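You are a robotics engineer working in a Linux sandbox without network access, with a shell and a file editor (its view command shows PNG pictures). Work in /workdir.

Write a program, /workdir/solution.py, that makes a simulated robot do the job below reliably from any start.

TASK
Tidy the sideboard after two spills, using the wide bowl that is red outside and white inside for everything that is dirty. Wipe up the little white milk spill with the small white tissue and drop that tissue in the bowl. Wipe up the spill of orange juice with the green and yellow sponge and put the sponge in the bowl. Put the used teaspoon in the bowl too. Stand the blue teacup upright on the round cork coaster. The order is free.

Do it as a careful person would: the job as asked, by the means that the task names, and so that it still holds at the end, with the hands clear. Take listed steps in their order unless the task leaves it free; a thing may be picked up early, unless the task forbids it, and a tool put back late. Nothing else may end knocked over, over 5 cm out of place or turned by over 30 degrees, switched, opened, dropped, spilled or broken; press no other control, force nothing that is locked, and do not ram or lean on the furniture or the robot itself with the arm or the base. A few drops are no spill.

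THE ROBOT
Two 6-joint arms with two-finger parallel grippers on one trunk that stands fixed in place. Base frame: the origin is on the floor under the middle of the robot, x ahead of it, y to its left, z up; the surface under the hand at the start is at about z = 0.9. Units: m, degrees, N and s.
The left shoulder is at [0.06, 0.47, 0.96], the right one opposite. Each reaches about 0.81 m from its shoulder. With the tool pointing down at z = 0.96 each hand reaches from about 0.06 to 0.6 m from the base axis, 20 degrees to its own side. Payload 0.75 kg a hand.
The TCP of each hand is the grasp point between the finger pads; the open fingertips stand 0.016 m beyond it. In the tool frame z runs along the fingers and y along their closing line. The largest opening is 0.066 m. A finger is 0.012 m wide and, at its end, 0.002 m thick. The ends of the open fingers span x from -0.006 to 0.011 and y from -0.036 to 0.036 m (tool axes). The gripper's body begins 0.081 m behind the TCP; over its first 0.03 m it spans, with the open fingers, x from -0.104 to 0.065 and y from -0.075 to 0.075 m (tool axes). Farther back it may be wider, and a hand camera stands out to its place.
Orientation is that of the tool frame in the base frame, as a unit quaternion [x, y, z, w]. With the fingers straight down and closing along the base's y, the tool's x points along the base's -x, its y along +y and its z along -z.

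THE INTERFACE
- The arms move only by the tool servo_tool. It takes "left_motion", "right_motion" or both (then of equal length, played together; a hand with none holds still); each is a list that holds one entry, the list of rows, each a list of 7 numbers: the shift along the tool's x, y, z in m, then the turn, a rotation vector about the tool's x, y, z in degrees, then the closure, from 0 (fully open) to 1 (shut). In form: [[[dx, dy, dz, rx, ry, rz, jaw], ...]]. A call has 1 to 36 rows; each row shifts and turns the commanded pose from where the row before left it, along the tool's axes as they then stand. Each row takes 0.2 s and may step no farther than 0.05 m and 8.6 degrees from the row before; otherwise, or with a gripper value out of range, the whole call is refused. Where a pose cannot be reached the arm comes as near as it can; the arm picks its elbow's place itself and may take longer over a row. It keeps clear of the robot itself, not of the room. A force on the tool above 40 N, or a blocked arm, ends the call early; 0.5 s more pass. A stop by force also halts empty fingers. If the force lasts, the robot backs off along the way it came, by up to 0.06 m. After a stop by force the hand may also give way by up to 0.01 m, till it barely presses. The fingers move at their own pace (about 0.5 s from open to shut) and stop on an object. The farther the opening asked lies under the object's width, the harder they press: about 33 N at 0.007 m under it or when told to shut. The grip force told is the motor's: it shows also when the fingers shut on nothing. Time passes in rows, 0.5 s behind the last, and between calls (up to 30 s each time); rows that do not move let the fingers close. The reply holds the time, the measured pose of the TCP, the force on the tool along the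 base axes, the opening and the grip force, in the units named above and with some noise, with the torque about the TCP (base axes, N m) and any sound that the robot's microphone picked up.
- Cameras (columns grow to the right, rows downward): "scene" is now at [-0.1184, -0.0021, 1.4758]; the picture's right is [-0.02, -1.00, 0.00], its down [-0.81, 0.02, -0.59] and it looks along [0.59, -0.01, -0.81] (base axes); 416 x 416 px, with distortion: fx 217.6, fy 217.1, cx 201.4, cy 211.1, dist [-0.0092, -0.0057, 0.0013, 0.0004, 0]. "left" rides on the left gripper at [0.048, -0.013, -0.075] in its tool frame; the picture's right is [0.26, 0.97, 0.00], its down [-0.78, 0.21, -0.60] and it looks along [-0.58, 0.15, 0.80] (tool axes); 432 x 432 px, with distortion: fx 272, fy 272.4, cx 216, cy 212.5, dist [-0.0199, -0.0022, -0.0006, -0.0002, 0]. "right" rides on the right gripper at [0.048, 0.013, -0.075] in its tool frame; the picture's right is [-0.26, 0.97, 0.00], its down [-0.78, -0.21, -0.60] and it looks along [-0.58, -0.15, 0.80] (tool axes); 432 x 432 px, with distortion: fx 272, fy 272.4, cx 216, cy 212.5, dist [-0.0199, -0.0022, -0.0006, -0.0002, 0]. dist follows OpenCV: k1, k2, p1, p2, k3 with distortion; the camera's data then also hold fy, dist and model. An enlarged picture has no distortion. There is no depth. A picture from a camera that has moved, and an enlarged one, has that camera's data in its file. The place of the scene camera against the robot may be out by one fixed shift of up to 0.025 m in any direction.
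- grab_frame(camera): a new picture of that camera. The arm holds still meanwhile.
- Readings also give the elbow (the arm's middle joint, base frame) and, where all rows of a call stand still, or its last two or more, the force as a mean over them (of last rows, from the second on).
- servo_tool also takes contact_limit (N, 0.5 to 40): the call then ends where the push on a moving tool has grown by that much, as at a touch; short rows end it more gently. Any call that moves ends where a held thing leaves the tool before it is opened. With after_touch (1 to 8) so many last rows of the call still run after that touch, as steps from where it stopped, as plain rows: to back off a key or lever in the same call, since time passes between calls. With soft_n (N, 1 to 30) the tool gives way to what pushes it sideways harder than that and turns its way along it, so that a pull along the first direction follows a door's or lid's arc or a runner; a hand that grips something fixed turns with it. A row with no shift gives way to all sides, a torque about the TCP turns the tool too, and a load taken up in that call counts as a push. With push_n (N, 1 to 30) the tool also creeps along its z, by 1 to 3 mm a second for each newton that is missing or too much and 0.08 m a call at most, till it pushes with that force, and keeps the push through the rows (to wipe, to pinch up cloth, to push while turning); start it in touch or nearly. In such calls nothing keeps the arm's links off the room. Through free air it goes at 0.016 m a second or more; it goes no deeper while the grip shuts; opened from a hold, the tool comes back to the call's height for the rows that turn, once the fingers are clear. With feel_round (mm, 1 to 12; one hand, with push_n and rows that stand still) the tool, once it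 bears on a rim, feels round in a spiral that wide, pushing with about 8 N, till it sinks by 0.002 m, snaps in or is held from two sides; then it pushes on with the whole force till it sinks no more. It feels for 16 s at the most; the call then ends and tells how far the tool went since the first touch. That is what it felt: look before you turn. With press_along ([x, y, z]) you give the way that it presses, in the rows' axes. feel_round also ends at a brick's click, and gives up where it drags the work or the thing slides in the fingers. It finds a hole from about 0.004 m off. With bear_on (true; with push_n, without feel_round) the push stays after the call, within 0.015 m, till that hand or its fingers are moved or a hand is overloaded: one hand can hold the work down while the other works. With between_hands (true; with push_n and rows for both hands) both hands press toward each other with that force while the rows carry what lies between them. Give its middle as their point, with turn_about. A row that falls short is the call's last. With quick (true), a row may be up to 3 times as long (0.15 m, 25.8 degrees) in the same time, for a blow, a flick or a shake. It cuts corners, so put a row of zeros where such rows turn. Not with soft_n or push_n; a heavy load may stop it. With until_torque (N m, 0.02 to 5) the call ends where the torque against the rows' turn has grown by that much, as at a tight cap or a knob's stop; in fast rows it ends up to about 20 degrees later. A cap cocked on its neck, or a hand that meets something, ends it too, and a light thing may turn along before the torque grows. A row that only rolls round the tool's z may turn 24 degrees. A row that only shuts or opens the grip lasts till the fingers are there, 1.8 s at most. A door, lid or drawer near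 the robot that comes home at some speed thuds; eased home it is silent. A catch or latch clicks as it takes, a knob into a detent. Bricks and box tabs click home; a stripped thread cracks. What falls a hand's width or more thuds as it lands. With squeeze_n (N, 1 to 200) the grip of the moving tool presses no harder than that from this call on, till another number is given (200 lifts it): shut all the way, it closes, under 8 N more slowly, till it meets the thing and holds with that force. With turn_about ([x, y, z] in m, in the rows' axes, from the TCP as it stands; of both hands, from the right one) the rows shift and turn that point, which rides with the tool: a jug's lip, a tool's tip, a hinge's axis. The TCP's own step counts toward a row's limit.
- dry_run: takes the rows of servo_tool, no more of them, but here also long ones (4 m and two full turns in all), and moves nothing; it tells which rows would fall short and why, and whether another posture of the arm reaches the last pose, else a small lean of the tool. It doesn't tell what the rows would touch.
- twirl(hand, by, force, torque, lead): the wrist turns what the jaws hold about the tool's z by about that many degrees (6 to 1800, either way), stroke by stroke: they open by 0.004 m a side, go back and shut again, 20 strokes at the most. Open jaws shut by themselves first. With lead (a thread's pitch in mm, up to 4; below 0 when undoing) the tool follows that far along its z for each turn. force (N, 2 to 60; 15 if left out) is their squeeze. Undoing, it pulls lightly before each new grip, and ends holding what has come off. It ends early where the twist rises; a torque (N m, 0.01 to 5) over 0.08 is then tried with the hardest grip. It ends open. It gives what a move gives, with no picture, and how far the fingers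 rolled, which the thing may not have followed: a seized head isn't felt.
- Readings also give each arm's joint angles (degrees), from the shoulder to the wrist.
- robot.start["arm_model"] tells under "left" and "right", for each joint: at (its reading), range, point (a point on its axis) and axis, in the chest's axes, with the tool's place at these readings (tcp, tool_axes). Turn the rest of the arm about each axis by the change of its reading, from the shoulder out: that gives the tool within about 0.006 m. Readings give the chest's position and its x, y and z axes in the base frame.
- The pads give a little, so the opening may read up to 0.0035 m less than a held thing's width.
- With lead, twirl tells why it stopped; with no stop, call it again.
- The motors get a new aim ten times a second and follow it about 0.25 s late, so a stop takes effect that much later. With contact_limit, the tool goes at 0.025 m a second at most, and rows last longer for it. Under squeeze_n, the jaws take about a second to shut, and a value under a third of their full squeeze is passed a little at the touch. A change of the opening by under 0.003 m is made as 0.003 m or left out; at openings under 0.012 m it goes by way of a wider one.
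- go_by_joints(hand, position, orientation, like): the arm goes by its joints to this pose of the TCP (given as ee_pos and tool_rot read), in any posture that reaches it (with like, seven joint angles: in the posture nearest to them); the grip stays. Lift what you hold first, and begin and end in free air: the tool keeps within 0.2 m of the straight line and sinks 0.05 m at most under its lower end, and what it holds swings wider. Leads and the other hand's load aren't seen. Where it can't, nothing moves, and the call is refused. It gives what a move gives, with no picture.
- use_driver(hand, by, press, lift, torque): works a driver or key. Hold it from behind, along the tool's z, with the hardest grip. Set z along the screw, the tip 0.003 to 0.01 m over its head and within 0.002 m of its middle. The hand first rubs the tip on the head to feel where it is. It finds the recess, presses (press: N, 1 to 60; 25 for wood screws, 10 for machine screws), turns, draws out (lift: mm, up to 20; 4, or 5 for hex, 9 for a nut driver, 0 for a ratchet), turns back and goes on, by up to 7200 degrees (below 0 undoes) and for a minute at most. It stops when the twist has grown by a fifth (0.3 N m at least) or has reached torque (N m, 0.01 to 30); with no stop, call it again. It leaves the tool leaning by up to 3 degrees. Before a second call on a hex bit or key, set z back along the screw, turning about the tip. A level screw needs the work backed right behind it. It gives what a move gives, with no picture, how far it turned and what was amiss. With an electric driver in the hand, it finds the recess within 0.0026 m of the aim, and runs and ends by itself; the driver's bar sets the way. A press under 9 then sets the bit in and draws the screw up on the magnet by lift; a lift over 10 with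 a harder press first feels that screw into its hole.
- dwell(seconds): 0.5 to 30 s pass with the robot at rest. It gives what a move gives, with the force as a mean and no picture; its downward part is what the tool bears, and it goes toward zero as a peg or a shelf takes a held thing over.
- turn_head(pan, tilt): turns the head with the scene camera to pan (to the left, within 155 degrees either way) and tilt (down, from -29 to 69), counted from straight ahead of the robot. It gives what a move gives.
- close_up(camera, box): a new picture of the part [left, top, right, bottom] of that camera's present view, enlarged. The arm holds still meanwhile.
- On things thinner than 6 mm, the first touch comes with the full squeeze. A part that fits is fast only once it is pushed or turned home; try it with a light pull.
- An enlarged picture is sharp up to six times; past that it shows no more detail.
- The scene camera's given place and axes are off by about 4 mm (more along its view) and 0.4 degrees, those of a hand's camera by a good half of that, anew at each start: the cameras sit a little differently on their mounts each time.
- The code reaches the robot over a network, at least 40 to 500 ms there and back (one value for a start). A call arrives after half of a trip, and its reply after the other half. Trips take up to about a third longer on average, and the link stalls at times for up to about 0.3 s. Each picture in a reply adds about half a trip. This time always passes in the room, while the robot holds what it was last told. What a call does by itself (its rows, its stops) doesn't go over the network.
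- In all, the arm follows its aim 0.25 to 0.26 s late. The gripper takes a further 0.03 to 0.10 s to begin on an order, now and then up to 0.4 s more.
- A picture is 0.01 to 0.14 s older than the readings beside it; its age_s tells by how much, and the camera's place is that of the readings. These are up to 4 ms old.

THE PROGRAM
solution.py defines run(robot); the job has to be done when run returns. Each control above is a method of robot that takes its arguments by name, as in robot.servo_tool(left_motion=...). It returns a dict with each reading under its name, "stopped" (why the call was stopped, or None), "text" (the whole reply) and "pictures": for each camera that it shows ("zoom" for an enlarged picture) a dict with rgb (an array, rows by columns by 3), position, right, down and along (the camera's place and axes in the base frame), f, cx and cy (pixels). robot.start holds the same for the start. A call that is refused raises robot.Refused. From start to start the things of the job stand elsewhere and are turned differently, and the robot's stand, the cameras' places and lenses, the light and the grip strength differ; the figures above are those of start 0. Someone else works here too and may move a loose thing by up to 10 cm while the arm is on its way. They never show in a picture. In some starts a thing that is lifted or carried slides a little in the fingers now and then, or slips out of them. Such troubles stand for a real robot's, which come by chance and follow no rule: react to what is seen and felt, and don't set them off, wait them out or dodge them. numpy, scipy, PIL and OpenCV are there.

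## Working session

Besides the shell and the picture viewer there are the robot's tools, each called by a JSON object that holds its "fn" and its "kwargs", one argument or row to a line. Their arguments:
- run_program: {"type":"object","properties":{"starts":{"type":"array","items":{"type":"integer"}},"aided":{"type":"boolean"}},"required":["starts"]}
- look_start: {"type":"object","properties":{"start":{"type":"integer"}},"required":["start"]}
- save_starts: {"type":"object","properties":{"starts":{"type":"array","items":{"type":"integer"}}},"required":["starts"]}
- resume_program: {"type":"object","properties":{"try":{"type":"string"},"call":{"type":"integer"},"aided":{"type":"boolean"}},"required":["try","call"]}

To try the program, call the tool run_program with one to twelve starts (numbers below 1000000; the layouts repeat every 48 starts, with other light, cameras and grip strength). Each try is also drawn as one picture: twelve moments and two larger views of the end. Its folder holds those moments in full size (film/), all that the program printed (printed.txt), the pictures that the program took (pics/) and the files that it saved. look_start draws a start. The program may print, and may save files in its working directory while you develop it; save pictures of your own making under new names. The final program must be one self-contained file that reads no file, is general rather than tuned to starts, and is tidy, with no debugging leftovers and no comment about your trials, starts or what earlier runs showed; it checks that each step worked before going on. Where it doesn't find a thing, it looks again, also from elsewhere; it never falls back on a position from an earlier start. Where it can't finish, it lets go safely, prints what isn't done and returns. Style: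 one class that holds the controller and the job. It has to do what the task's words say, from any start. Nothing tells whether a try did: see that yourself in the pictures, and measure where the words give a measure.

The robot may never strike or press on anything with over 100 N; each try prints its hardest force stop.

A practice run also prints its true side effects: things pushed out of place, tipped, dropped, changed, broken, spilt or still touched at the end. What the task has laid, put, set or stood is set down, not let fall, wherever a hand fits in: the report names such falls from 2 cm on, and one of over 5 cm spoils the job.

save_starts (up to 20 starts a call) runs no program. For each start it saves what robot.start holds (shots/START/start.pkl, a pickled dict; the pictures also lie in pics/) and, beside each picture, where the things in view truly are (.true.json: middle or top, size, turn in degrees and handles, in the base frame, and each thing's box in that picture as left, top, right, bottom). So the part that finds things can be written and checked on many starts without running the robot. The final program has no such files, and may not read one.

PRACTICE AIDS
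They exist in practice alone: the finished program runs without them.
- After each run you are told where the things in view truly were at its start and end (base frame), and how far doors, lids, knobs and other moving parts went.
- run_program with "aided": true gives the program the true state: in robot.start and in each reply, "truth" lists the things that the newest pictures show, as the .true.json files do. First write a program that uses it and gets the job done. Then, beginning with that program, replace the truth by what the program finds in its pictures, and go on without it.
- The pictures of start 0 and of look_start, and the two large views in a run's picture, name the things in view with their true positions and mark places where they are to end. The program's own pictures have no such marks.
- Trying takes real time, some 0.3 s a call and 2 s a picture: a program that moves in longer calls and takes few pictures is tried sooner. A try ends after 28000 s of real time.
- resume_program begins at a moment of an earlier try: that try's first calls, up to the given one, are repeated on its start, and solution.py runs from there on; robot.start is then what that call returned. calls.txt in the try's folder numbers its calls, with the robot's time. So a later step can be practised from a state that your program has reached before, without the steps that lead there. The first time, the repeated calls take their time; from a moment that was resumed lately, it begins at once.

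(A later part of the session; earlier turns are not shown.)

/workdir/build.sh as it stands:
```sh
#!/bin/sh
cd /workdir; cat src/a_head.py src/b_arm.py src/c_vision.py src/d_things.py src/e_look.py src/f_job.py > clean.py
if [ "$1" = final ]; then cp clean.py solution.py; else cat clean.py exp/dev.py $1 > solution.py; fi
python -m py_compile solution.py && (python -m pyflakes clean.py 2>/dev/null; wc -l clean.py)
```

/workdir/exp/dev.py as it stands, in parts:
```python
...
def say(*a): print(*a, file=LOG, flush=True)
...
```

View /workdir/runs/038_start486/film.png

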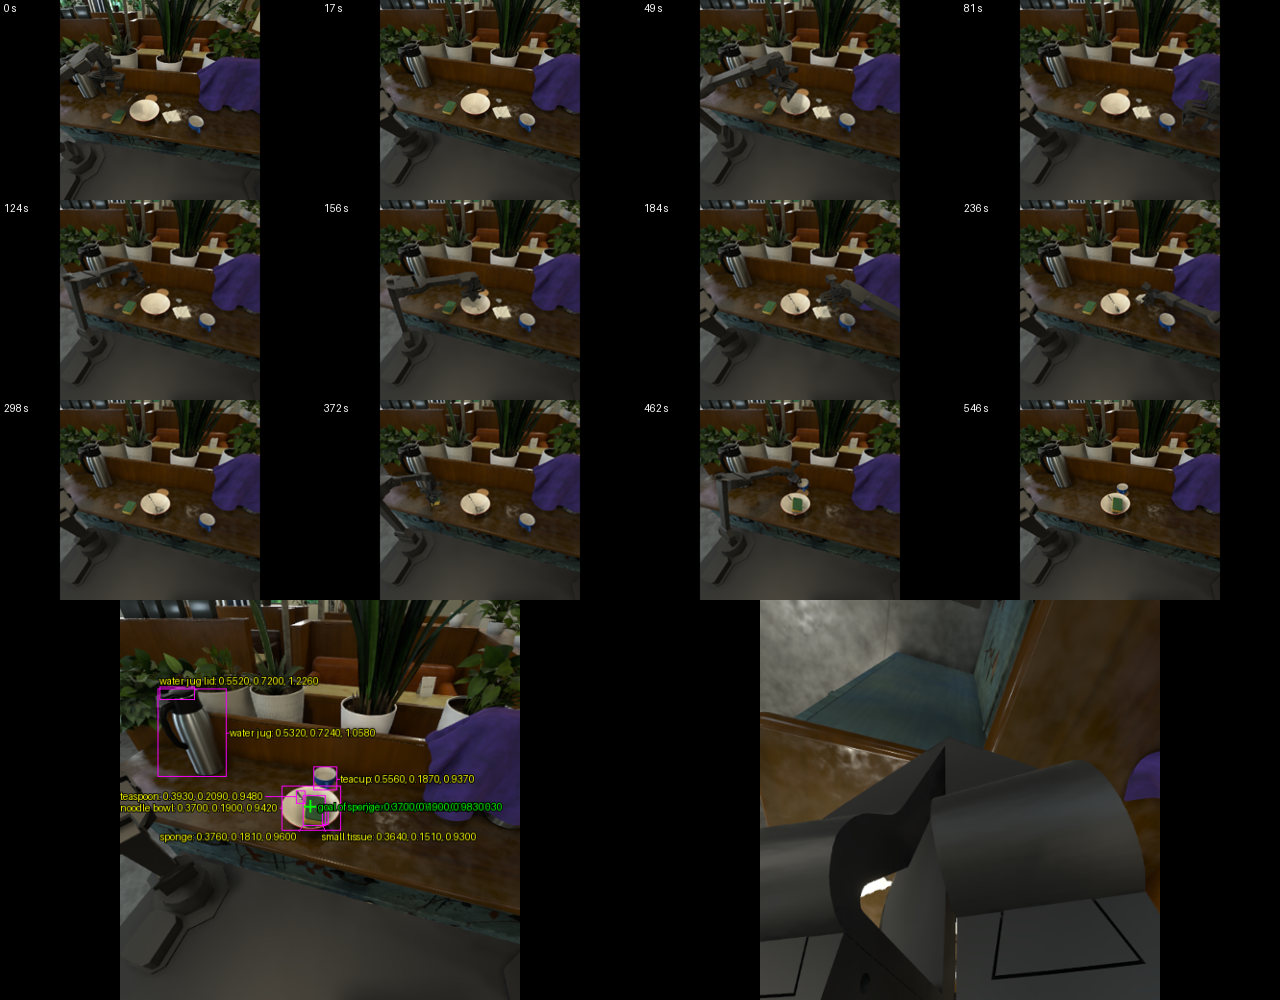

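```bash
cd /workdir && cat > tools/ends.py <<'EOF'
"""first and last head-camera strips of final-build runs"""
import sys,glob,cv2,json,numpy as np
rows=[]
for run in sorted(sum((glob.glob('/workdir/runs/%s*'%p) for p in sys.argv[2:]),[])):
    Z=sorted(glob.glob(run+'/pics/*_zoom.png'),key=lambda f:int(f.split('/')[-1].split('_')[0]))
    def strip(t):
        im=np.hstack([cv2.imread(t[k]) for k in (0,2,1)])[90:400,250:1000]
        return np.uint8(255*(im/255.)**.75)
    a,b=strip(Z[6:9]),strip(Z[-3:])
    r=np.hstack([a,b]); cv2.putText(r,run.split('/')[-1],(5,18),0,.6,(255,255,255),2); rows.append(r)
cv2.imwrite(sys.argv[1],np.vstack(rows))
EOF
python tools/ends.py /tmp/ends.png 038; head -c 600 runs/038_start486/calls.txt; echo; sed -n '275,330p' runs/038_start486/calls.txt | cut -c1-110
```

```text
1 3.2 s servo_tool
2 6.3 s servo_tool
3 7.8 s turn_head
4 9.8 s dwell
5 10.4 s grab_frame
6 11.3 s close_up
7 12.0 s close_up
8 12.6 s close_up
9 14.5 s turn_head
10 16.5 s dwell
11 17.0 s grab_frame
12 17.8 s close_up
13 18.4 s close_up
14 19.1 s close_up
15 24.6 s servo_tool
16 25.0 s close_up
17 25.7 s close_up
18 26.3 s close_up
19 28.3 s dwell
20 28.8 s grab_frame
21 32.2 s servo_tool
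22 32.7 s close_up
23 33.3 s close_up
24 34.0 s close_up
25 36.0 s dwell
26 36.4 s grab_frame
27 41.4 s servo_tool
28 41.8 s close_up
29 42.4 s close_up
30 43.1 s close_up
31 45.2 s dwell
32 45.6 s grab_fram
275 465.3 s servo_tool
276 466.5 s servo_tool
277 467.7 s servo_tool
278 468.9 s servo_tool
279 470.1 s servo_tool
280 471.2 s servo_tool
281 472.4 s servo_tool
282 474.4 s servo_tool
283 477.0 s servo_tool
284 483.7 s servo_tool
285 484.1 s close_up
286 484.7 s close_up
287 485.3 s close_up
288 491.6 s servo_tool
289 491.9 s close_up
290 492.6 s close_up
291 493.1 s close_up
292 495.3 s dwell
293 495.7 s grab_frame
294 499.1 s servo_tool
295 500.5 s dwell
296 500.9 s grab_frame
297 502.3 s servo_tool
298 504.0 s servo_tool
299 505.3 s servo_tool
300 506.4 s servo_tool
301 507.6 s servo_tool
302 508.7 s servo_tool
303 511.6 s servo_tool
304 513.4 s servo_tool
305 515.5 s servo_tool
306 517.9 s servo_tool
307 518.3 s close_up
308 519.0 s close_up
309 519.6 s close_up
310 521.2 s servo_tool
311 522.6 s servo_tool
312 523.8 s servo_tool
313 524.9 s servo_tool
314 526.0 s servo_tool
315 527.2 s servo_tool
316 528.3 s servo_tool
317 529.5 s servo_tool
318 530.6 s servo_tool
319 531.7 s servo_tool
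320 532.9 s servo_tool
321 535.0 s servo_tool
322 537.6 s servo_tool
323 543.5 s servo_tool
324 543.9 s close_up
325 544.5 s close_up
326 545.1 s close_up
```

View /tmp/ends.png

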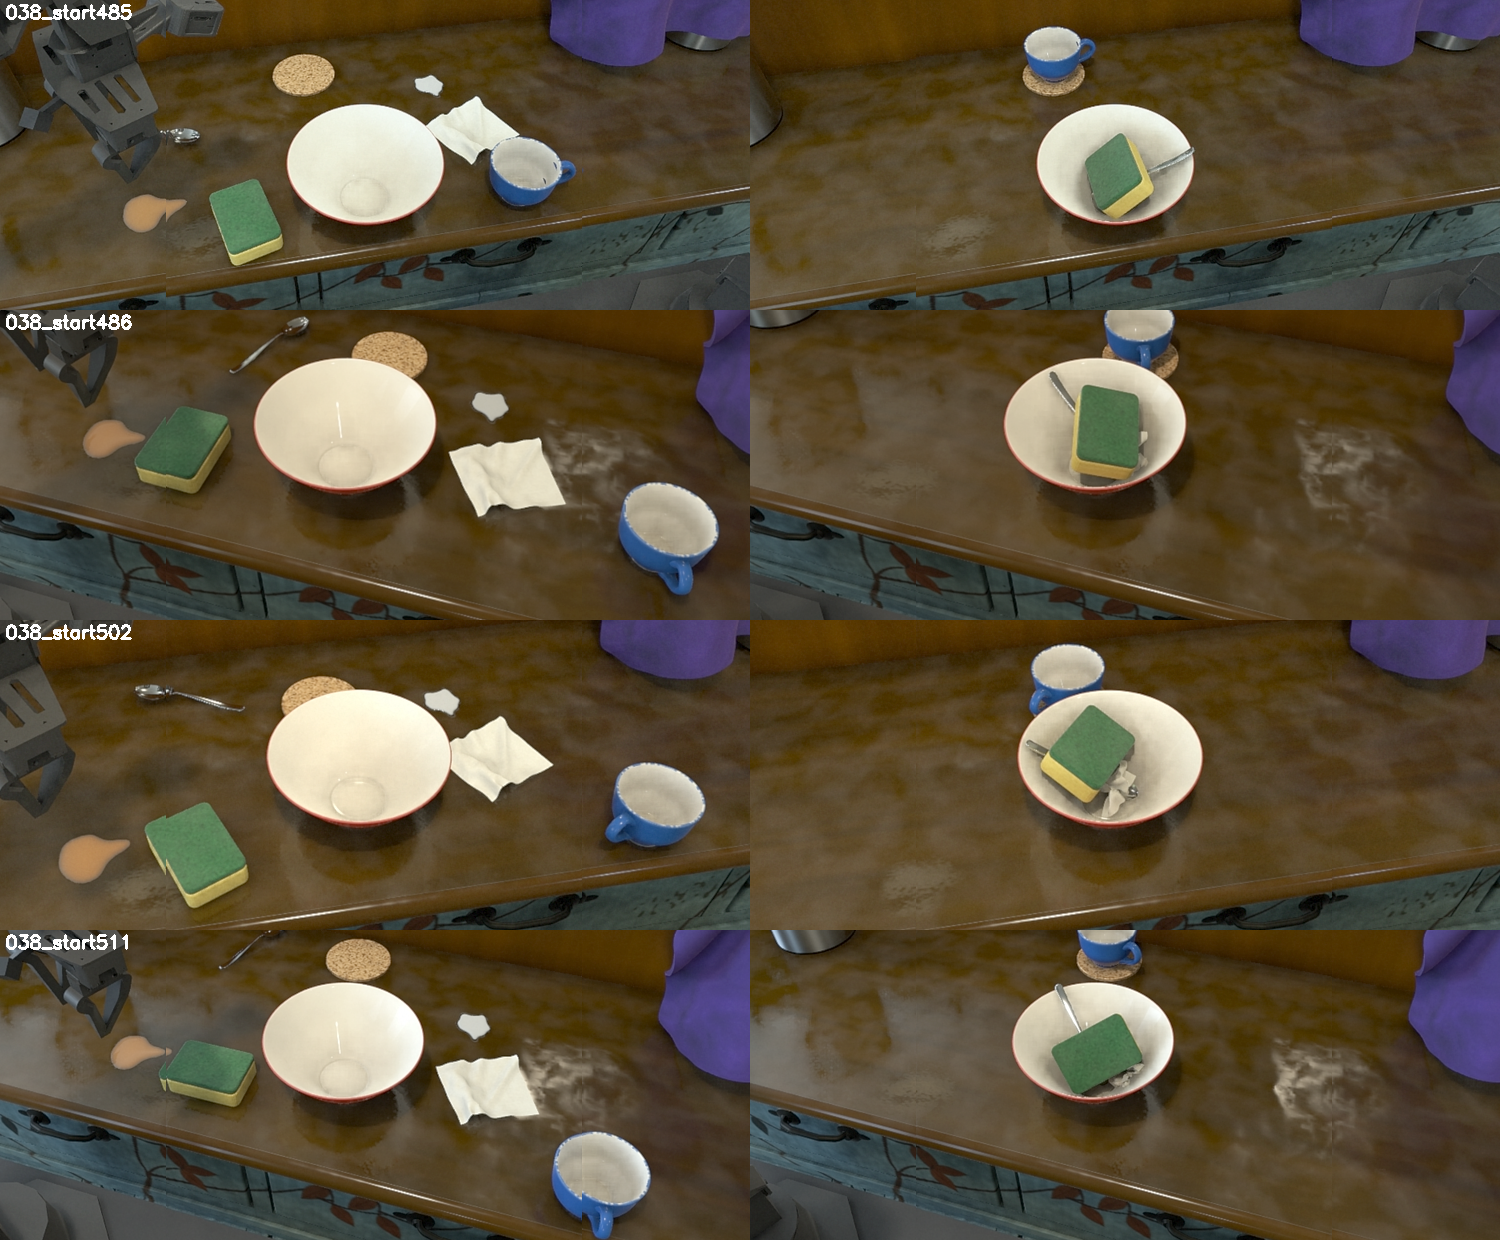

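{"fn": "run_program", "kwargs": {
  "starts": [40,41,42,43,44,45,46,47]
}}

```text
start 40: the program ran to its end; ended at 382 s after 291 calls; force stops 0; side effects: none; picture: runs/039_start40/film.png
truly, at the start (base frame, m): small tissue middle [0.409, -0.283, 0.905], its own corners [[0.348, -0.263, 0.9], [0.39, -0.351, 0.9], [0.475, -0.313, 0.906], [0.429, -0.217, 0.9]], 92% lying open; noodle bowl middle [0.357, -0.118, 0.942], turned 91.0 degrees; teaspoon middle [0.548, 0.2, 0.907], turned 81.0 degrees; sponge middle [0.282, 0.048, 0.916]; teacup middle [0.328, -0.434, 0.931], turned 176.0 degrees; coaster top [0.582, -0.079, 0.906], turned -72.0 degrees; water jug lid middle [0.552, 0.42, 1.226], turned to -0.0 degrees (shut 0.0, open 80.0); water jug middle [0.532, 0.424, 1.058], turned -11.0 degrees; coaster middle [0.582, -0.079, 0.903], turned -72.0 degrees
truly, at the end (base frame, m): small tissue middle [0.371, -0.117, 0.932], its own corners [[0.347, -0.121, 0.916], [0.386, -0.138, 0.914], [0.417, -0.103, 0.946], [0.366, -0.103, 0.937]], 23% lying open; noodle bowl middle [0.357, -0.118, 0.942], turned 91.0 degrees; teaspoon middle [0.371, -0.093, 0.947], turned -107.0 degrees; sponge middle [0.351, -0.129, 0.96]; teacup middle [0.57, -0.086, 0.937], turned -170.0 degrees; purple towel middle [0.578, -0.768, 1.111], its own corners [[0.589, -0.506, 0.903], [0.48, -1.081, 0.906], [0.689, -1.122, 1.101], [0.701, -0.46, 1.101]], 24% lying open; spare vacuum jug middle [0.595, -0.78, 1.067], turned 107.0 degrees
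truly, parts that move: water jug lid turns from 0 (shut) to 80 (open) degrees: -0 at the start, -0 to -0 on the way, -0 at the end; jug end drawer slides from 0 (shut) to 268 (open) mm: 0 at the start, 0 to 0 on the way, 0 at the end; centre drawer slides from 0 (shut) to 268 (open) mm: 0 at the start, 0 to 0 on the way, 0 at the end; towel end drawer slides from 0 (shut) to 268 (open) mm: 0 at the start, 0 to 0 on the way, 0 at the end

start 41: the program ran to its end; ended at 467 s after 359 calls; force stops 0; side effects: none; picture: runs/039_start41/film.png
truly, at the start (base frame, m): small tissue middle [0.409, -0.183, 0.905], its own corners [[0.348, -0.163, 0.9], [0.39, -0.251, 0.9], [0.475, -0.213, 0.906], [0.429, -0.117, 0.9]], 92% lying open; noodle bowl middle [0.37, -0.01, 0.942], turned -90.0 degrees; teaspoon middle [0.494, 0.321, 0.907], turned 69.0 degrees; sponge middle [0.435, 0.174, 0.916]; teacup middle [0.341, -0.338, 0.931], turned -72.0 degrees; coaster top [0.616, 0.113, 0.906], turned -73.0 degrees; purple towel middle [0.578, -0.668, 1.111], its own corners [[0.589, -0.406, 0.903], [0.48, -0.981, 0.906], [0.689, -1.022, 1.101], [0.701, -0.36, 1.101]], 24% lying open; spare vacuum jug middle [0.595, -0.68, 1.067], turned 107.0 degrees
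truly, at the end (base frame, m): small tissue middle [0.365, -0.007, 0.923], its own corners [[0.343, -0.007, 0.908], [0.353, -0.049, 0.927], [0.404, -0.005, 0.932], [0.363, 0.012, 0.916]], 28% lying open; noodle bowl middle [0.37, -0.01, 0.942], turned -90.0 degrees; teaspoon middle [0.405, -0.026, 0.951], turned 148.0 degrees; sponge middle [0.371, -0.009, 0.956]; teacup middle [0.616, 0.086, 0.937], turned -90.0 degrees; coaster top [0.616, 0.113, 0.906], turned -73.0 degrees; purple towel middle [0.578, -0.668, 1.111], its own corners [[0.589, -0.406, 0.903], [0.48, -0.981, 0.906], [0.689, -1.022, 1.101], [0.701, -0.36, 1.101]], 24% lying open; water jug lid middle [0.552, 0.52, 1.226], turned to -0.0 degrees (shut 0.0, open 80.0); water jug middle [0.532, 0.524, 1.058], turned -11.0 degrees; spare vacuum jug middle [0.595, -0.68, 1.067], turned 107.0 degrees
truly, parts that move: water jug lid turns from 0 (shut) to 80 (open) degrees: -0 at the start, -0 to -0 on the way, -0 at the end; jug end drawer slides from 0 (shut) to 268 (open) mm: 0 at the start, 0 to 0 on the way, 0 at the end; centre drawer slides from 0 (shut) to 268 (open) mm: 0 at the start, 0 to 0 on the way, 0 at the end

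start 42: the program ran to its end; ended at 683 s after 356 calls; force stops 0; side effects: none; picture: runs/039_start42/film.png
truly, at the start (base frame, m): small tissue middle [0.409, -0.183, 0.905], its own corners [[0.348, -0.163, 0.9], [0.39, -0.251, 0.9], [0.475, -0.213, 0.906], [0.429, -0.117, 0.9]], 92% lying open; noodle bowl middle [0.37, -0.01, 0.942], turned -90.0 degrees; teaspoon middle [0.593, 0.252, 0.907], turned -162.0 degrees; sponge middle [0.339, 0.15, 0.916]; teacup middle [0.281, -0.326, 0.931], turned 174.0 degrees; coaster top [0.573, 0.049, 0.906], turned 117.0 degrees; purple towel middle [0.578, -0.668, 1.111], its own corners [[0.589, -0.406, 0.903], [0.48, -0.981, 0.906], [0.689, -1.022, 1.101], [0.701, -0.36, 1.101]], 24% lying open; spare vacuum jug middle [0.595, -0.68, 1.067], turned 107.0 degrees; coaster middle [0.573, 0.049, 0.903], turned 117.0 degrees
truly, at the end (base frame, m): small tissue middle [0.374, -0.011, 0.92], its own corners [[0.36, 0.003, 0.912], [0.383, -0.035, 0.932], [0.394, -0.023, 0.935], [0.381, 0.007, 0.92]], 17% lying open; noodle bowl middle [0.37, -0.01, 0.942], turned -90.0 degrees; teaspoon middle [0.411, -0.019, 0.952], turned 140.0 degrees; sponge middle [0.374, -0.008, 0.954]; teacup middle [0.563, 0.04, 0.937], turned -132.0 degrees; purple towel middle [0.578, -0.668, 1.111], its own corners [[0.589, -0.406, 0.903], [0.48, -0.981, 0.906], [0.689, -1.022, 1.101], [0.701, -0.36, 1.101]], 24% lying open; water jug lid middle [0.552, 0.52, 1.226], turned to -0.0 degrees (shut 0.0, open 80.0); water jug middle [0.532, 0.524, 1.058], turned -11.0 degrees; spare vacuum jug middle [0.595, -0.68, 1.067], turned 107.0 degrees
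truly, parts that move: water jug lid turns from 0 (shut) to 80 (open) degrees: -0 at the start, -0 to -0 on the way, -0 at the end; jug end drawer slides from 0 (shut) to 268 (open) mm: 0 at the start, 0 to 0 on the way, 0 at the end; centre drawer slides from 0 (shut) to 268 (open) mm: 0 at the start, 0 to 0 on the way, 0 at the end; towel end drawer slides from 0 (shut) to 268 (open) mm: 0 at the start, 0 to 0 on the way, 0 at the end

start 43: the program ran to its end; ended at 977 s after 539 calls; force stops 0; side effects: sponge on the floor; picture: runs/039_start43/film.png
truly, at the start (base frame, m): small tissue middle [0.409, -0.183, 0.905], its own corners [[0.348, -0.163, 0.9], [0.39, -0.251, 0.9], [0.475, -0.213, 0.906], [0.429, -0.117, 0.9]], 92% lying open; noodle bowl middle [0.319, 0.011, 0.942], turned 88.0 degrees; teaspoon middle [0.557, 0.195, 0.907], turned -100.0 degrees; sponge middle [0.354, 0.16, 0.916]; teacup middle [0.308, -0.334, 0.931], turned 18.0 degrees; coaster top [0.546, 0.031, 0.906], turned -30.0 degrees; coaster middle [0.546, 0.031, 0.903], turned -30.0 degrees
truly, at the end (base frame, m): small tissue middle [0.298, 0.018, 0.938], its own corners [[0.287, 0.03, 0.953], [0.281, 0.008, 0.916], [0.325, -0.005, 0.915], [0.287, 0.021, 0.935]], 16% lying open; noodle bowl middle [0.318, 0.011, 0.942], turned 87.0 degrees; teaspoon middle [0.29, 0.022, 0.948], turned -39.0 degrees; sponge middle [0.362, 0.884, 0.016]; teacup middle [0.553, 0.03, 0.937], turned 5.0 degrees; coaster top [0.546, 0.032, 0.906], turned -30.0 degrees; purple towel middle [0.577, -0.668, 1.111], its own corners [[0.589, -0.406, 0.903], [0.48, -0.981, 0.906], [0.689, -1.022, 1.101], [0.701, -0.36, 1.101]], 24% lying open; water jug lid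 middle [0.552, 0.52, 1.226], turned to -0.0 degrees (shut 0.0, open 80.0); water jug middle [0.533, 0.523, 1.058], turned -11.0 degrees; spare vacuum jug middle [0.595, -0.68, 1.067], turned 107.0 degrees
truly, parts that move: water jug lid turns from 0 (shut) to 80 (open) degrees: -0 at the start, -0 to -0 on the way, -0 at the end; jug end drawer slides from 0 (shut) to 268 (open) mm: 0 at the start, 0 to 0 on the way, 0 at the end; centre drawer slides from 0 (shut) to 268 (open) mm: 0 at the start, 0 to 0 on the way, 0 at the end; towel end drawer slides from 0 (shut) to 268 (open) mm: 0 at the start, 0 to 0 on the way, 0 at the end
Not done: the sponge is not in its place, as the sponge was not found.

start 44: the program ran to its end; ended at 406 s after 296 calls; force stops 0; side effects: none; picture: runs/039_start44/film.png
truly, at the start (base frame, m): small tissue middle [0.409, -0.183, 0.905], its own corners [[0.348, -0.163, 0.9], [0.39, -0.251, 0.9], [0.475, -0.213, 0.906], [0.429, -0.117, 0.9]], 92% lying open; noodle bowl middle [0.37, -0.01, 0.942], turned -90.0 degrees; teaspoon middle [0.481, 0.177, 0.907], turned -139.0 degrees; sponge middle [0.354, 0.149, 0.916]; teacup middle [0.31, -0.319, 0.931], turned 34.0 degrees; coaster top [0.551, -0.013, 0.906], turned -1.0 degrees; coaster middle [0.551, -0.013, 0.903], turned -1.0 degrees
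truly, at the end (base frame, m): small tissue middle [0.352, -0.011, 0.926], its own corners [[0.327, -0.007, 0.924], [0.328, -0.038, 0.931], [0.346, -0.035, 0.934], [0.355, -0.016, 0.925]], 19% lying open; noodle bowl middle [0.37, -0.01, 0.942], turned -90.0 degrees; teaspoon middle [0.394, -0.023, 0.947], turned 149.0 degrees; sponge middle [0.37, -0.01, 0.956]; teacup middle [0.568, -0.009, 0.937], turned 20.0 degrees; water jug lid middle [0.552, 0.52, 1.226], turned to -0.0 degrees (shut 0.0, open 80.0); water jug middle [0.532, 0.524, 1.058], turned -11.0 degrees; purple towel middle [0.578, -0.668, 1.111], its own corners [[0.589, -0.406, 0.903], [0.48, -0.981, 0.906], [0.689, -1.022, 1.101], [0.701, -0.36, 1.101]], 24% lying open; spare vacuum jug middle [0.595, -0.68, 1.067], turned 107.0 degrees
truly, parts that move: water jug lid turns from 0 (shut) to 80 (open) degrees: -0 at the start, -0 to -0 on the way, -0 at the end; jug end drawer slides from 0 (shut) to 268 (open) mm: 0 at the start, 0 to 0 on the way, 0 at the end; centre drawer slides from 0 (shut) to 268 (open) mm: 0 at the start, 0 to 0 on the way, 0 at the end; towel end drawer slides from 0 (shut) to 268 (open) mm: 0 at the start, 0 to 0 on the way, 0 at the end

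start 45: the program ran to its end; ended at 519 s after 341 calls; force stops 0; side effects: none; picture: runs/039_start45/film.png
truly, at the start (base frame, m): small tissue middle [0.409, -0.183, 0.905], its own corners [[0.348, -0.163, 0.9], [0.39, -0.251, 0.9], [0.475, -0.213, 0.906], [0.429, -0.117, 0.9]], 92% lying open; noodle bowl middle [0.34, -0.013, 0.942], turned 91.0 degrees; teaspoon middle [0.52, 0.298, 0.907], turned 74.0 degrees; sponge middle [0.297, 0.138, 0.916]; teacup middle [0.374, -0.326, 0.931], turned -9.0 degrees; coaster top [0.56, 0.101, 0.906], turned -97.0 degrees; coaster middle [0.56, 0.101, 0.903], turned -97.0 degrees
truly, at the end (base frame, m): small tissue middle [0.326, -0.02, 0.919], its own corners [[0.321, 0.003, 0.909], [0.322, -0.054, 0.941], [0.365, -0.03, 0.924], [0.34, -0.002, 0.915]], 22% lying open; noodle bowl middle [0.34, -0.013, 0.942], turned 91.0 degrees; teaspoon middle [0.33, 0.013, 0.947], turned -72.0 degrees; sponge middle [0.344, 0.016, 0.968]; teacup middle [0.559, 0.102, 0.937], turned -7.0 degrees; water jug lid middle [0.552, 0.52, 1.226], turned to -0.0 degrees (shut 0.0, open 80.0); water jug middle [0.532, 0.524, 1.058], turned -11.0 degrees; purple towel middle [0.578, -0.668, 1.111], its own corners [[0.589, -0.406, 0.903], [0.48, -0.981, 0.906], [0.689, -1.022, 1.101], [0.701, -0.36, 1.101]], 24% lying open; spare vacuum jug middle [0.595, -0.68, 1.067], turned 107.0 degrees
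truly, parts that move: water jug lid turns from 0 (shut) to 80 (open) degrees: -0 at the start, -0 to -0 on the way, -0 at the end; jug end drawer slides from 0 (shut) to 268 (open) mm: 0 at the start, 0 to 0 on the way, 0 at the end; centre drawer slides from 0 (shut) to 268 (open) mm: 0 at the start, 0 to 0 on the way, 0 at the end; towel end drawer slides from 0 (shut) to 268 (open) mm: 0 at the start, 0 to 0 on the way, 0 at the end

start 46: the program ran to its end; ended at 607 s after 364 calls; force stops 0; side effects: none; picture: runs/039_start46/film.png
truly, at the start (base frame, m): small tissue middle [0.409, -0.133, 0.905], its own corners [[0.348, -0.113, 0.9], [0.39, -0.201, 0.9], [0.475, -0.163, 0.906], [0.429, -0.067, 0.9]], 92% lying open; noodle bowl middle [0.37, 0.04, 0.942], turned -90.0 degrees; teaspoon middle [0.547, 0.284, 0.907], turned 89.0 degrees; sponge middle [0.389, 0.216, 0.916]; teacup middle [0.323, -0.273, 0.931], turned 175.0 degrees; coaster top [0.552, 0.124, 0.906], turned -159.0 degrees; spare vacuum jug middle [0.595, -0.455, 1.067], turned 107.0 degrees; purple towel middle [0.578, -0.618, 1.111], its own corners [[0.589, -0.356, 0.903], [0.48, -0.931, 0.906], [0.689, -0.972, 1.101], [0.701, -0.31, 1.101]], 24% lying open; spare vacuum jug middle [0.595, -0.63, 1.067], turned 107.0 degrees; coaster middle [0.552, 0.124, 0.903], turned -159.0 degrees; spare vacuum jug middle [0.594, -0.805, 1.055], turned 107.0 degrees
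truly, at the end (base frame, m): small tissue middle [0.369, 0.032, 0.927], its own corners [[0.361, 0.057, 0.915], [0.374, 0.006, 0.908], [0.398, 0.018, 0.958], [0.375, 0.052, 0.926]], 16% lying open; noodle bowl middle [0.37, 0.04, 0.942], turned -90.0 degrees; teaspoon middle [0.399, 0.025, 0.949], turned 149.0 degrees; sponge middle [0.368, 0.041, 0.959]; teacup middle [0.54, 0.111, 0.937], turned -135.0 degrees; water jug lid middle [0.552, 0.57, 1.226], turned to -0.0 degrees (shut 0.0, open 80.0); water jug middle [0.532, 0.574, 1.058], turned -11.0 degrees; purple towel middle [0.578, -0.618, 1.111], its own corners [[0.589, -0.356, 0.903], [0.48, -0.931, 0.906], [0.689, -0.972, 1.101], [0.701, -0.31, 1.101]], 24% lying open; spare vacuum jug middle [0.595, -0.63, 1.067], turned 107.0 degrees
truly, parts that move: water jug lid turns from 0 (shut) to 80 (open) degrees: -0 at the start, -0 to -0 on the way, -0 at the end; jug end drawer slides from 0 (shut) to 268 (open) mm: 0 at the start, 0 to 0 on the way, 0 at the end; centre drawer slides from 0 (shut) to 268 (open) mm: 0 at the start, 0 to 0 on the way, 0 at the end; towel end drawer slides from 0 (shut) to 268 (open) mm: 0 at the start, 0 to 0 on the way, 0 at the end

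start 47: the program ran to its end; ended at 463 s after 295 calls; force stops 0; side effects: none; picture: runs/039_start47/film.png
truly, at the start (base frame, m): small tissue middle [0.409, -0.083, 0.905], its own corners [[0.348, -0.063, 0.9], [0.39, -0.151, 0.9], [0.475, -0.113, 0.906], [0.429, -0.017, 0.9]], 92% lying open; noodle bowl middle [0.37, 0.09, 0.942], turned -90.0 degrees; teaspoon middle [0.477, 0.392, 0.907], turned 160.0 degrees; sponge middle [0.295, 0.245, 0.916]; teacup middle [0.278, -0.198, 0.931], turned 89.0 degrees; coaster top [0.58, 0.143, 0.906], turned -4.0 degrees; purple towel middle [0.578, -0.568, 1.111], its own corners [[0.589, -0.306, 0.903], [0.48, -0.881, 0.906], [0.689, -0.922, 1.101], [0.701, -0.26, 1.101]], 24% lying open; spare vacuum jug middle [0.595, -0.405, 1.067], turned 107.0 degrees; spare vacuum jug middle [0.595, -0.58, 1.067], turned 107.0 degrees; coaster middle [0.58, 0.143, 0.903], turned -4.0 degrees; spare vacuum jug middle [0.594, -0.755, 1.055], turned 107.0 degrees
truly, at the end (base frame, m): small tissue middle [0.351, 0.081, 0.919], its own corners [[0.359, 0.094, 0.923], [0.369, 0.072, 0.925], [0.383, 0.061, 0.919], [0.349, 0.1, 0.912]], 13% lying open; noodle bowl middle [0.369, 0.09, 0.942], turned -90.0 degrees; teaspoon middle [0.393, 0.077, 0.947], turned 150.0 degrees; sponge middle [0.364, 0.091, 0.957]; teacup middle [0.587, 0.15, 0.937], turned 104.0 degrees; coaster top [0.578, 0.143, 0.906], turned -4.0 degrees; water jug lid middle [0.552, 0.62, 1.226], turned to -0.0 degrees (shut 0.0, open 80.0); water jug middle [0.532, 0.624, 1.058], turned -11.0 degrees; purple towel middle [0.578, -0.568, 1.111], its own corners [[0.589, -0.306, 0.903], [0.48, -0.881, 0.906], [0.689, -0.922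, 1.101], [0.701, -0.26, 1.101]], 24% lying open
truly, parts that move: water jug lid turns from 0 (shut) to 80 (open) degrees: -0 at the start, -0 to -0 on the way, -0 at the end; jug end drawer slides from 0 (shut) to 268 (open) mm: 0 at the start, 0 to 0 on the way, 0 at the end; centre drawer slides from 0 (shut) to 268 (open) mm: 0 at the start, 0 to 0 on the way, 0 at the end
```

```bash
cd /workdir && ls runs/038_start486/pics | grep png | tail -26 | tr '\n' ' '; python - <<'EOF'
import glob,cv2,numpy as np
Z=sorted(glob.glob('/workdir/runs/038_start486/pics/*_zoom.png'),key=lambda f:int(f.split('/')[-1].split('_')[0]))
ims=[]
for f in Z[2::3][-6:]:
    im=np.uint8(255*(cv2.imread(f)/255.)**.75)[20:260,80:380].copy(); cv2.putText(im,f.split('/')[-1][:3],(5,18),0,.6,(255,255,255),2); ims.append(im)
cv2.imwrite('/tmp/c486.png',np.vstack([np.hstack(ims[:3]),np.hstack(ims[3:])]))
EOF
```

```text
275_left.png 282_zoom.png 283_zoom.png 284_zoom.png 286_zoom.png 287_zoom.png 288_zoom.png 290_left.png 293_left.png 307_zoom.png 308_zoom.png 309_zoom.png 322_zoom.png 323_zoom.png 324_zoom.png 327_zoom.png 328_zoom.png 329_zoom.png 331_left.png 334_left.png 346_zoom.png 347_zoom.png 348_zoom.png 363_zoom.png 364_zoom.png 365_zoom.png 
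```

View /tmp/c486.png

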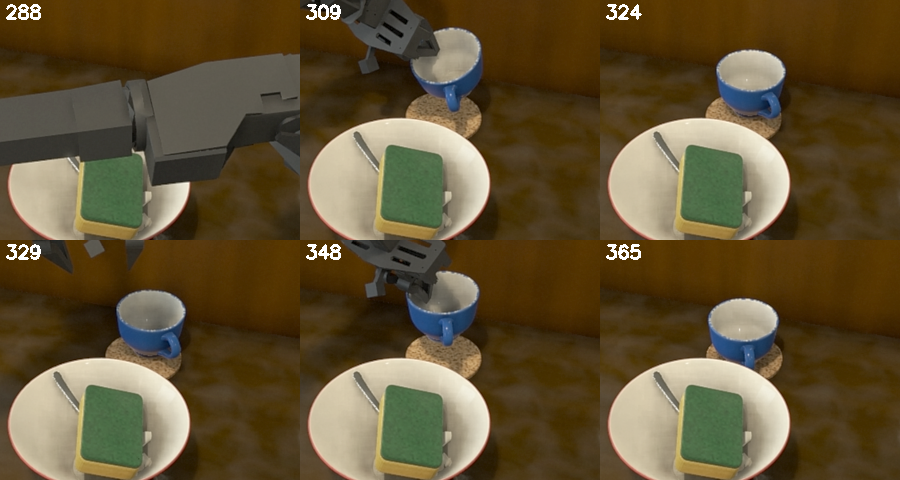

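View /workdir/runs/039_start43/film.png

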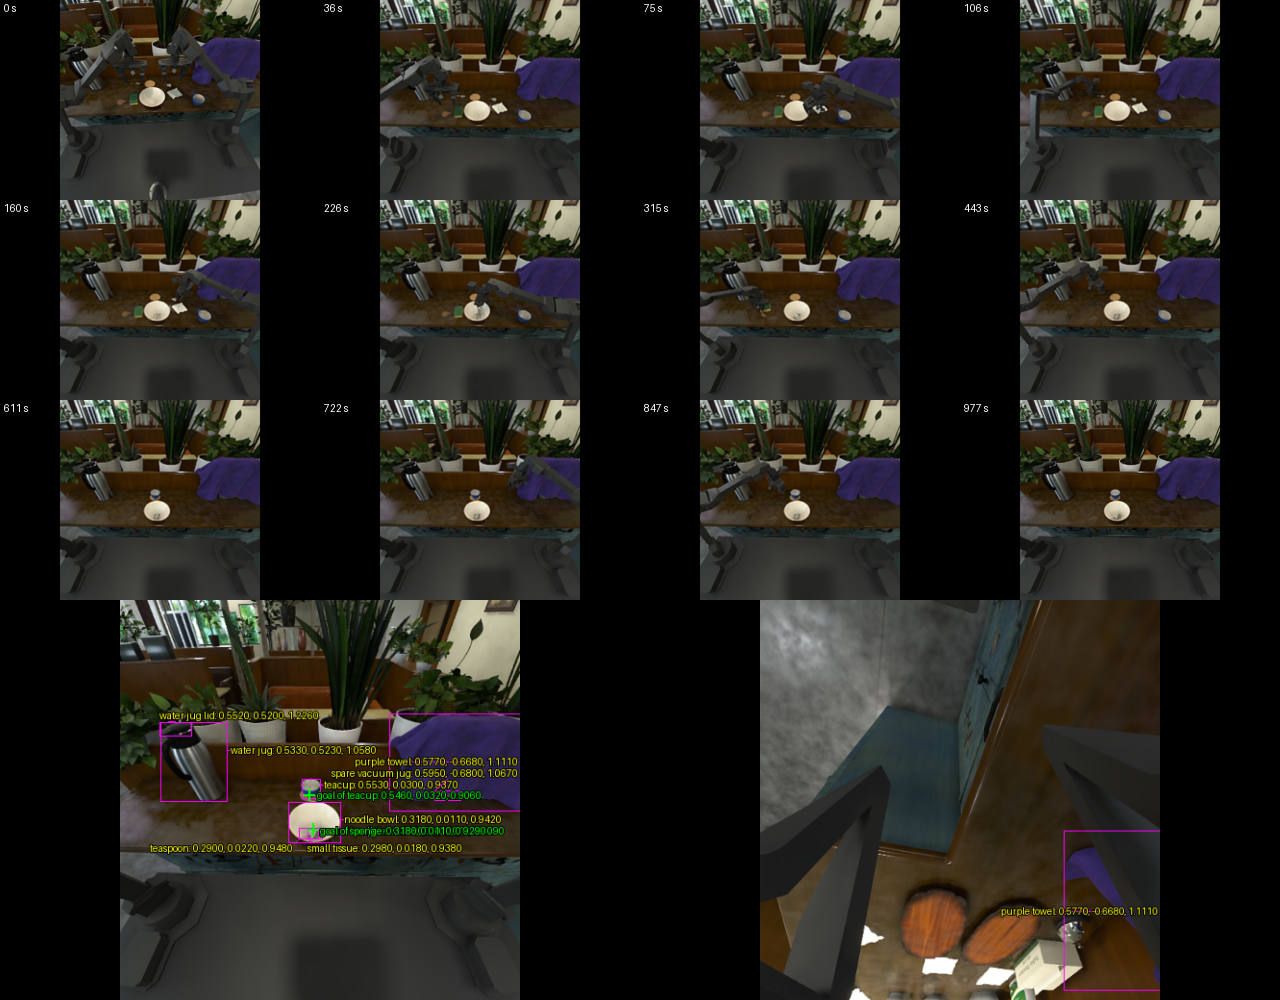

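```bash
cd /workdir; ls runs/039_start43/pics | grep png | sed 's/.png//' | sed -n '60,140p' | tr '\n' ' '; echo; awk '{print $1, $2, $4}' runs/039_start43/calls.txt | sed -n '190,330p' | awk '{printf "%s:%s%s ", $1, substr($3,1,2), ($3=="servo_tool"? "@"int($2):"")}'
```

```text
133_zoom 136_zoom 137_zoom 138_zoom 140_right 143_right 185_zoom 186_zoom 187_zoom 189_zoom 190_zoom 191_zoom 199_zoom 200_zoom 201_zoom 206_right 209_right 213_zoom 214_zoom 215_zoom 218_zoom 220_zoom 221_zoom 223_left 226_left 270_zoom 271_zoom 272_zoom 274_zoom 275_zoom 276_zoom 285_zoom 286_zoom 287_zoom 293_zoom 294_zoom 295_zoom 299_left 302_left 306_right 311_left 315_right 320_left 324_right 326_zoom 327_zoom 328_zoom 332_left 335_left 339_right 344_left 348_right 352_left 357_right 359_zoom 360_zoom 361_zoom 363_zoom 364_zoom 365_zoom 367_right 371_right 382_zoom 383_zoom 384_zoom 399_zoom 400_zoom 401_zoom 404_left 407_left 412_right 416_left 420_right 425_left 429_right 431_zoom 432_zoom 433_zoom 436_left 439_left 444_right 
190:cl 191:cl 192:cl 193:dw 194:gr 195:se@274 196:dw 197:gr 198:se@278 199:se@279 200:se@280 201:se@280 202:se@281 203:se@282 204:se@283 205:se@284 206:se@285 207:se@286 208:se@287 209:se@288 210:se@289 211:se@290 212:se@291 213:se@293 214:se@294 215:se@294 216:se@298 217:se@299 218:se@302 219:se@307 220:se@309 221:se@310 222:se@311 223:se@312 224:se@313 225:se@315 226:se@316 227:se@318 228:se@318 229:se@321 230:se@323 231:se@324 232:se@326 233:se@327 234:se@329 235:se@331 236:se@333 237:cl 238:cl 239:cl 240:se@343 241:cl 242:cl 243:cl 244:se@345 245:se@346 246:se@348 247:se@349 248:se@350 249:se@351 250:se@351 251:cl 252:cl 253:cl 254:se@355 255:se@357 256:se@360 257:se@362 258:se@366 259:cl 260:cl 261:cl 262:se@374 263:dw 264:gr 265:se@377 266:dw 267:gr 268:se@384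 269:se@389 270:dw 271:gr 272:se@395 273:se@400 274:dw 275:gr 276:se@406 277:se@410 278:dw 279:gr 280:se@416 281:se@420 282:dw 283:gr 284:se@425 285:se@429 286:dw 287:gr 288:se@435 289:cl 290:cl 291:cl 292:se@443 293:dw 294:gr 295:se@446 296:dw 297:gr 298:se@453 299:se@458 300:dw 301:gr 302:se@464 303:se@469 304:dw 305:gr 306:se@474 307:se@479 308:dw 309:gr 310:se@485 311:se@489 312:dw 313:gr 314:se@494 315:se@498 316:dw 317:gr 318:se@504 319:cl 320:cl 321:cl 322:se@513 323:cl 324:cl 325:cl 326:dw 327:gr 328:se@520 329:dw 330:gr 
```

```bash
cd /workdir && python - <<'EOF'
import glob,cv2,numpy as np
P='/workdir/runs/039_start43/pics/%d_%s.png'
def im(n,c='zoom'):
    x=np.uint8(255*(cv2.imread(P%(n,c))/255.)**.7); x=cv2.resize(x,(416,416)); cv2.putText(x,str(n),(5,18),0,.6,(255,255,255),2); return x
cv2.imwrite('/tmp/s43.png',np.vstack([np.hstack([im(272),im(276),im(287)]),np.hstack([im(293),im(295),im(299,'left')])]))
EOF
```

```text
(no output)
```

View /tmp/s43.png

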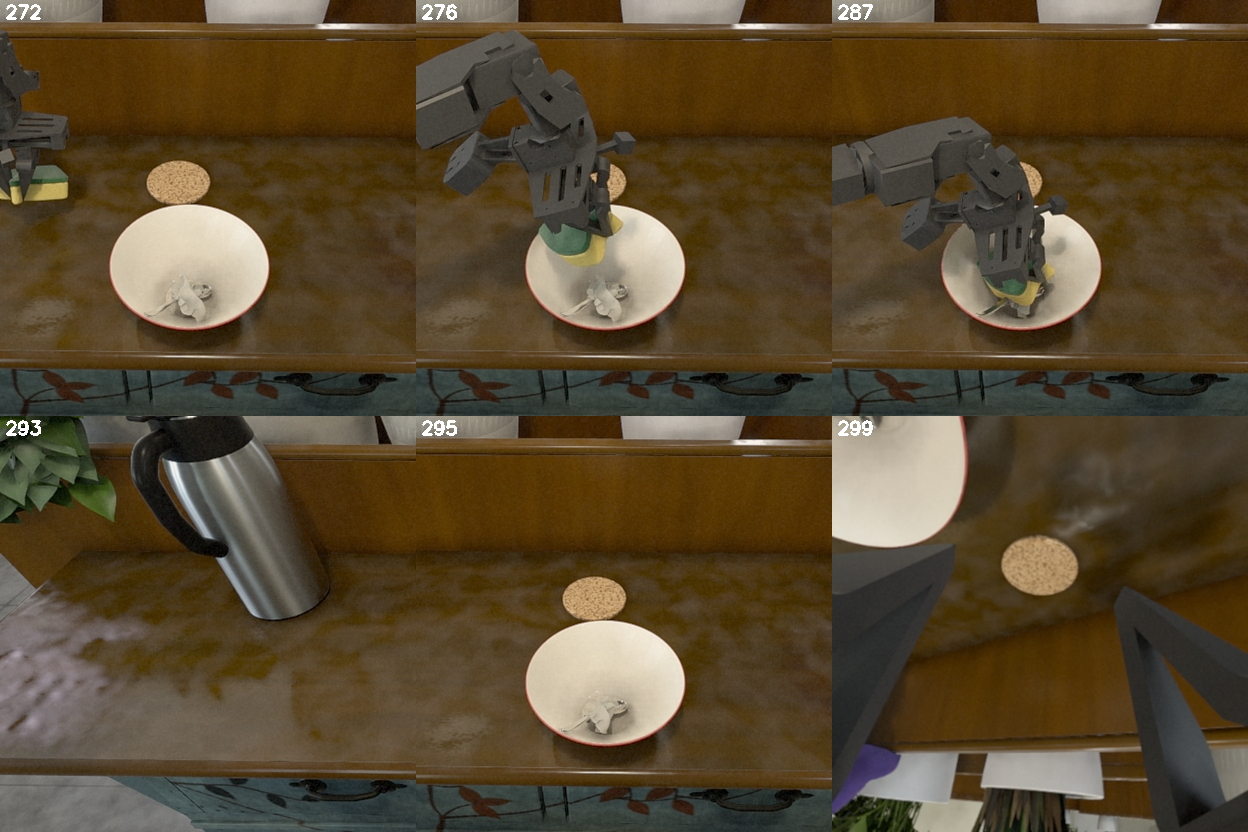

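```bash
cd /workdir && cat > exp/r43.py <<'EOF'

def run(robot):
    st = robot.start
    say(st['text'][:1500])
    for k, cam in enumerate(('scene', 'left')):
        r = robot.close_up(camera=cam, box=[110, 90, 280, 260]) if cam == 'scene' else robot.grab_frame(camera=cam)
        cv2.imwrite('snap_%s.png' % cam, r['pictures']['zoom' if cam == 'scene' else cam]['rgb'][..., ::-1])
        say([(t['name'], t['centre']) for t in r.get('truth', []) if t['name'] in ('sponge', 'noodle bowl')], r['left_opening'], r['left_ee_pos'])
EOF
./build.sh exp/r43.py
```

```text
1521 clean.py
```

{"fn": "resume_program", "kwargs": {
  "try": "039_start43",
  "call": 257,
  "aided": true
}}

```text
start 43: the program crashed; ended at 362 s after 1 calls; force stops 0; side effects: sponge is still touched; picture: runs/040_start43/film.png
truly, at the start (base frame, m): small tissue middle [0.409, -0.183, 0.905], its own corners [[0.348, -0.163, 0.9], [0.39, -0.251, 0.9], [0.475, -0.213, 0.906], [0.429, -0.117, 0.9]], 92% lying open; noodle bowl middle [0.319, 0.011, 0.942], turned 88.0 degrees; teaspoon middle [0.557, 0.195, 0.907], turned -100.0 degrees; sponge middle [0.354, 0.16, 0.916]; teacup middle [0.308, -0.334, 0.931], turned 18.0 degrees; coaster top [0.546, 0.031, 0.906], turned -30.0 degrees; coaster middle [0.546, 0.031, 0.903], turned -30.0 degrees
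truly, at the end (base frame, m): small tissue middle [0.298, 0.018, 0.938], its own corners [[0.287, 0.03, 0.953], [0.281, 0.008, 0.916], [0.325, -0.005, 0.915], [0.287, 0.021, 0.935]], 16% lying open; noodle bowl middle [0.318, 0.011, 0.942], turned 87.0 degrees; teaspoon middle [0.29, 0.022, 0.948], turned -39.0 degrees; sponge middle [0.28, 0.051, 1.057]; teacup middle [0.308, -0.334, 0.931], turned 18.0 degrees; coaster top [0.546, 0.031, 0.906], turned -30.0 degrees; coaster middle [0.546, 0.031, 0.903], turned -30.0 degrees; purple towel middle [0.577, -0.668, 1.111], its own corners [[0.589, -0.406, 0.903], [0.48, -0.981, 0.906], [0.689, -1.022, 1.101], [0.701, -0.36, 1.101]], 24% lying open; spare vacuum jug middle [0.595, -0.68, 1.067], turned 107.0 degrees; centre drawer middle [0.404, -0.189, 0.748], slid to 0.0 (shut 0.0, open 0.268)
truly, parts that move: water jug lid turns from 0 (shut) to 80 (open) degrees: -0 at the start, -0 to -0 on the way, -0 at the end; jug end drawer slides from 0 (shut) to 268 (open) mm: 0 at the start, 0 to 0 on the way, 0 at the end; centre drawer slides from 0 (shut) to 268 (open) mm: 0 at the start, 0 to 0 on the way, 0 at the end
Traceback (most recent call last):
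  File "solution.py", line 1586, in run
    say([(t['name'], t['centre']) for t in r.get('truth', []) if t['name'] in ('sponge', 'noodle bowl')], r['left_opening'], r['left_ee_pos'])
                                                                                                          ~^^^^^^^^^^^^^^^^
KeyError: 'left_opening'
```

```bash
cd /workdir; cp /tmp/solution_v7.py solution.py; cat runs/040_start43/log.txt | cut -c1-300; ls runs/040_start43; python - <<'EOF'
import cv2,numpy as np
x=cv2.imread('/workdir/runs/040_start43/snap_scene.png'); x=np.uint8(255*(x/255.)**.7); cv2.imwrite('/tmp/s43b.png',cv2.resize(x,None,fx=2,fy=2,interpolation=cv2.INTER_CUBIC))
EOF
```

```text
time: 362.0
left_ee_pos: [0.2742, 0.0325, 1.1008]
left_tool_rot: [-0.692, 0.703, -0.1, -0.131]
left_wrist_force: [2.3, -6.5, 0.2]
left_mean force: [4.09, -8.81, 1.36]
left_moment: [-0.25, -0.22, 0.13]
left_opening: 0.0
left_gripper_force: 18.8
left_joint angles: [59.1, 16.1, 0.0, 62.7, 11.9, 86.3, 148.9]
left_elbow: [0.1319, 0.349, 1.232]
right_ee_pos: [0.1674, -0.6654, 1.1527]
right_tool_rot: [0.51, 0.86, 0.002, -0.006]
right_wrist_force: [-0.2, -0.2, -0.4]
right_mean force: [-0.35, 0.28, -0.17]
right_moment: [-0.02, 0.02, 0.04]
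right_opening: 0.0
right_gripper_force: 18.5
right_joint angles: [-61.0, -22.5, 0.0, 94.6, -0.2, 108.7, 0.2]
right_elbow: [0.0311, -0.4181, 1.2601]
left joints allow a turn about the tool's z of: [320.0, -20.0]
chest position: [0.0, -0.0, 0.96]
chest axes: [[1.0, 0.0, 0.0], [0.0, 1.0, 0.0], [0.0, 0.0, 1.0]]
head pan, tilt: [0.6, 45.1]
calls.txt
film
film.png
log.txt
moves.txt
pics
printed.txt
snap_scene.png
solution.py
```

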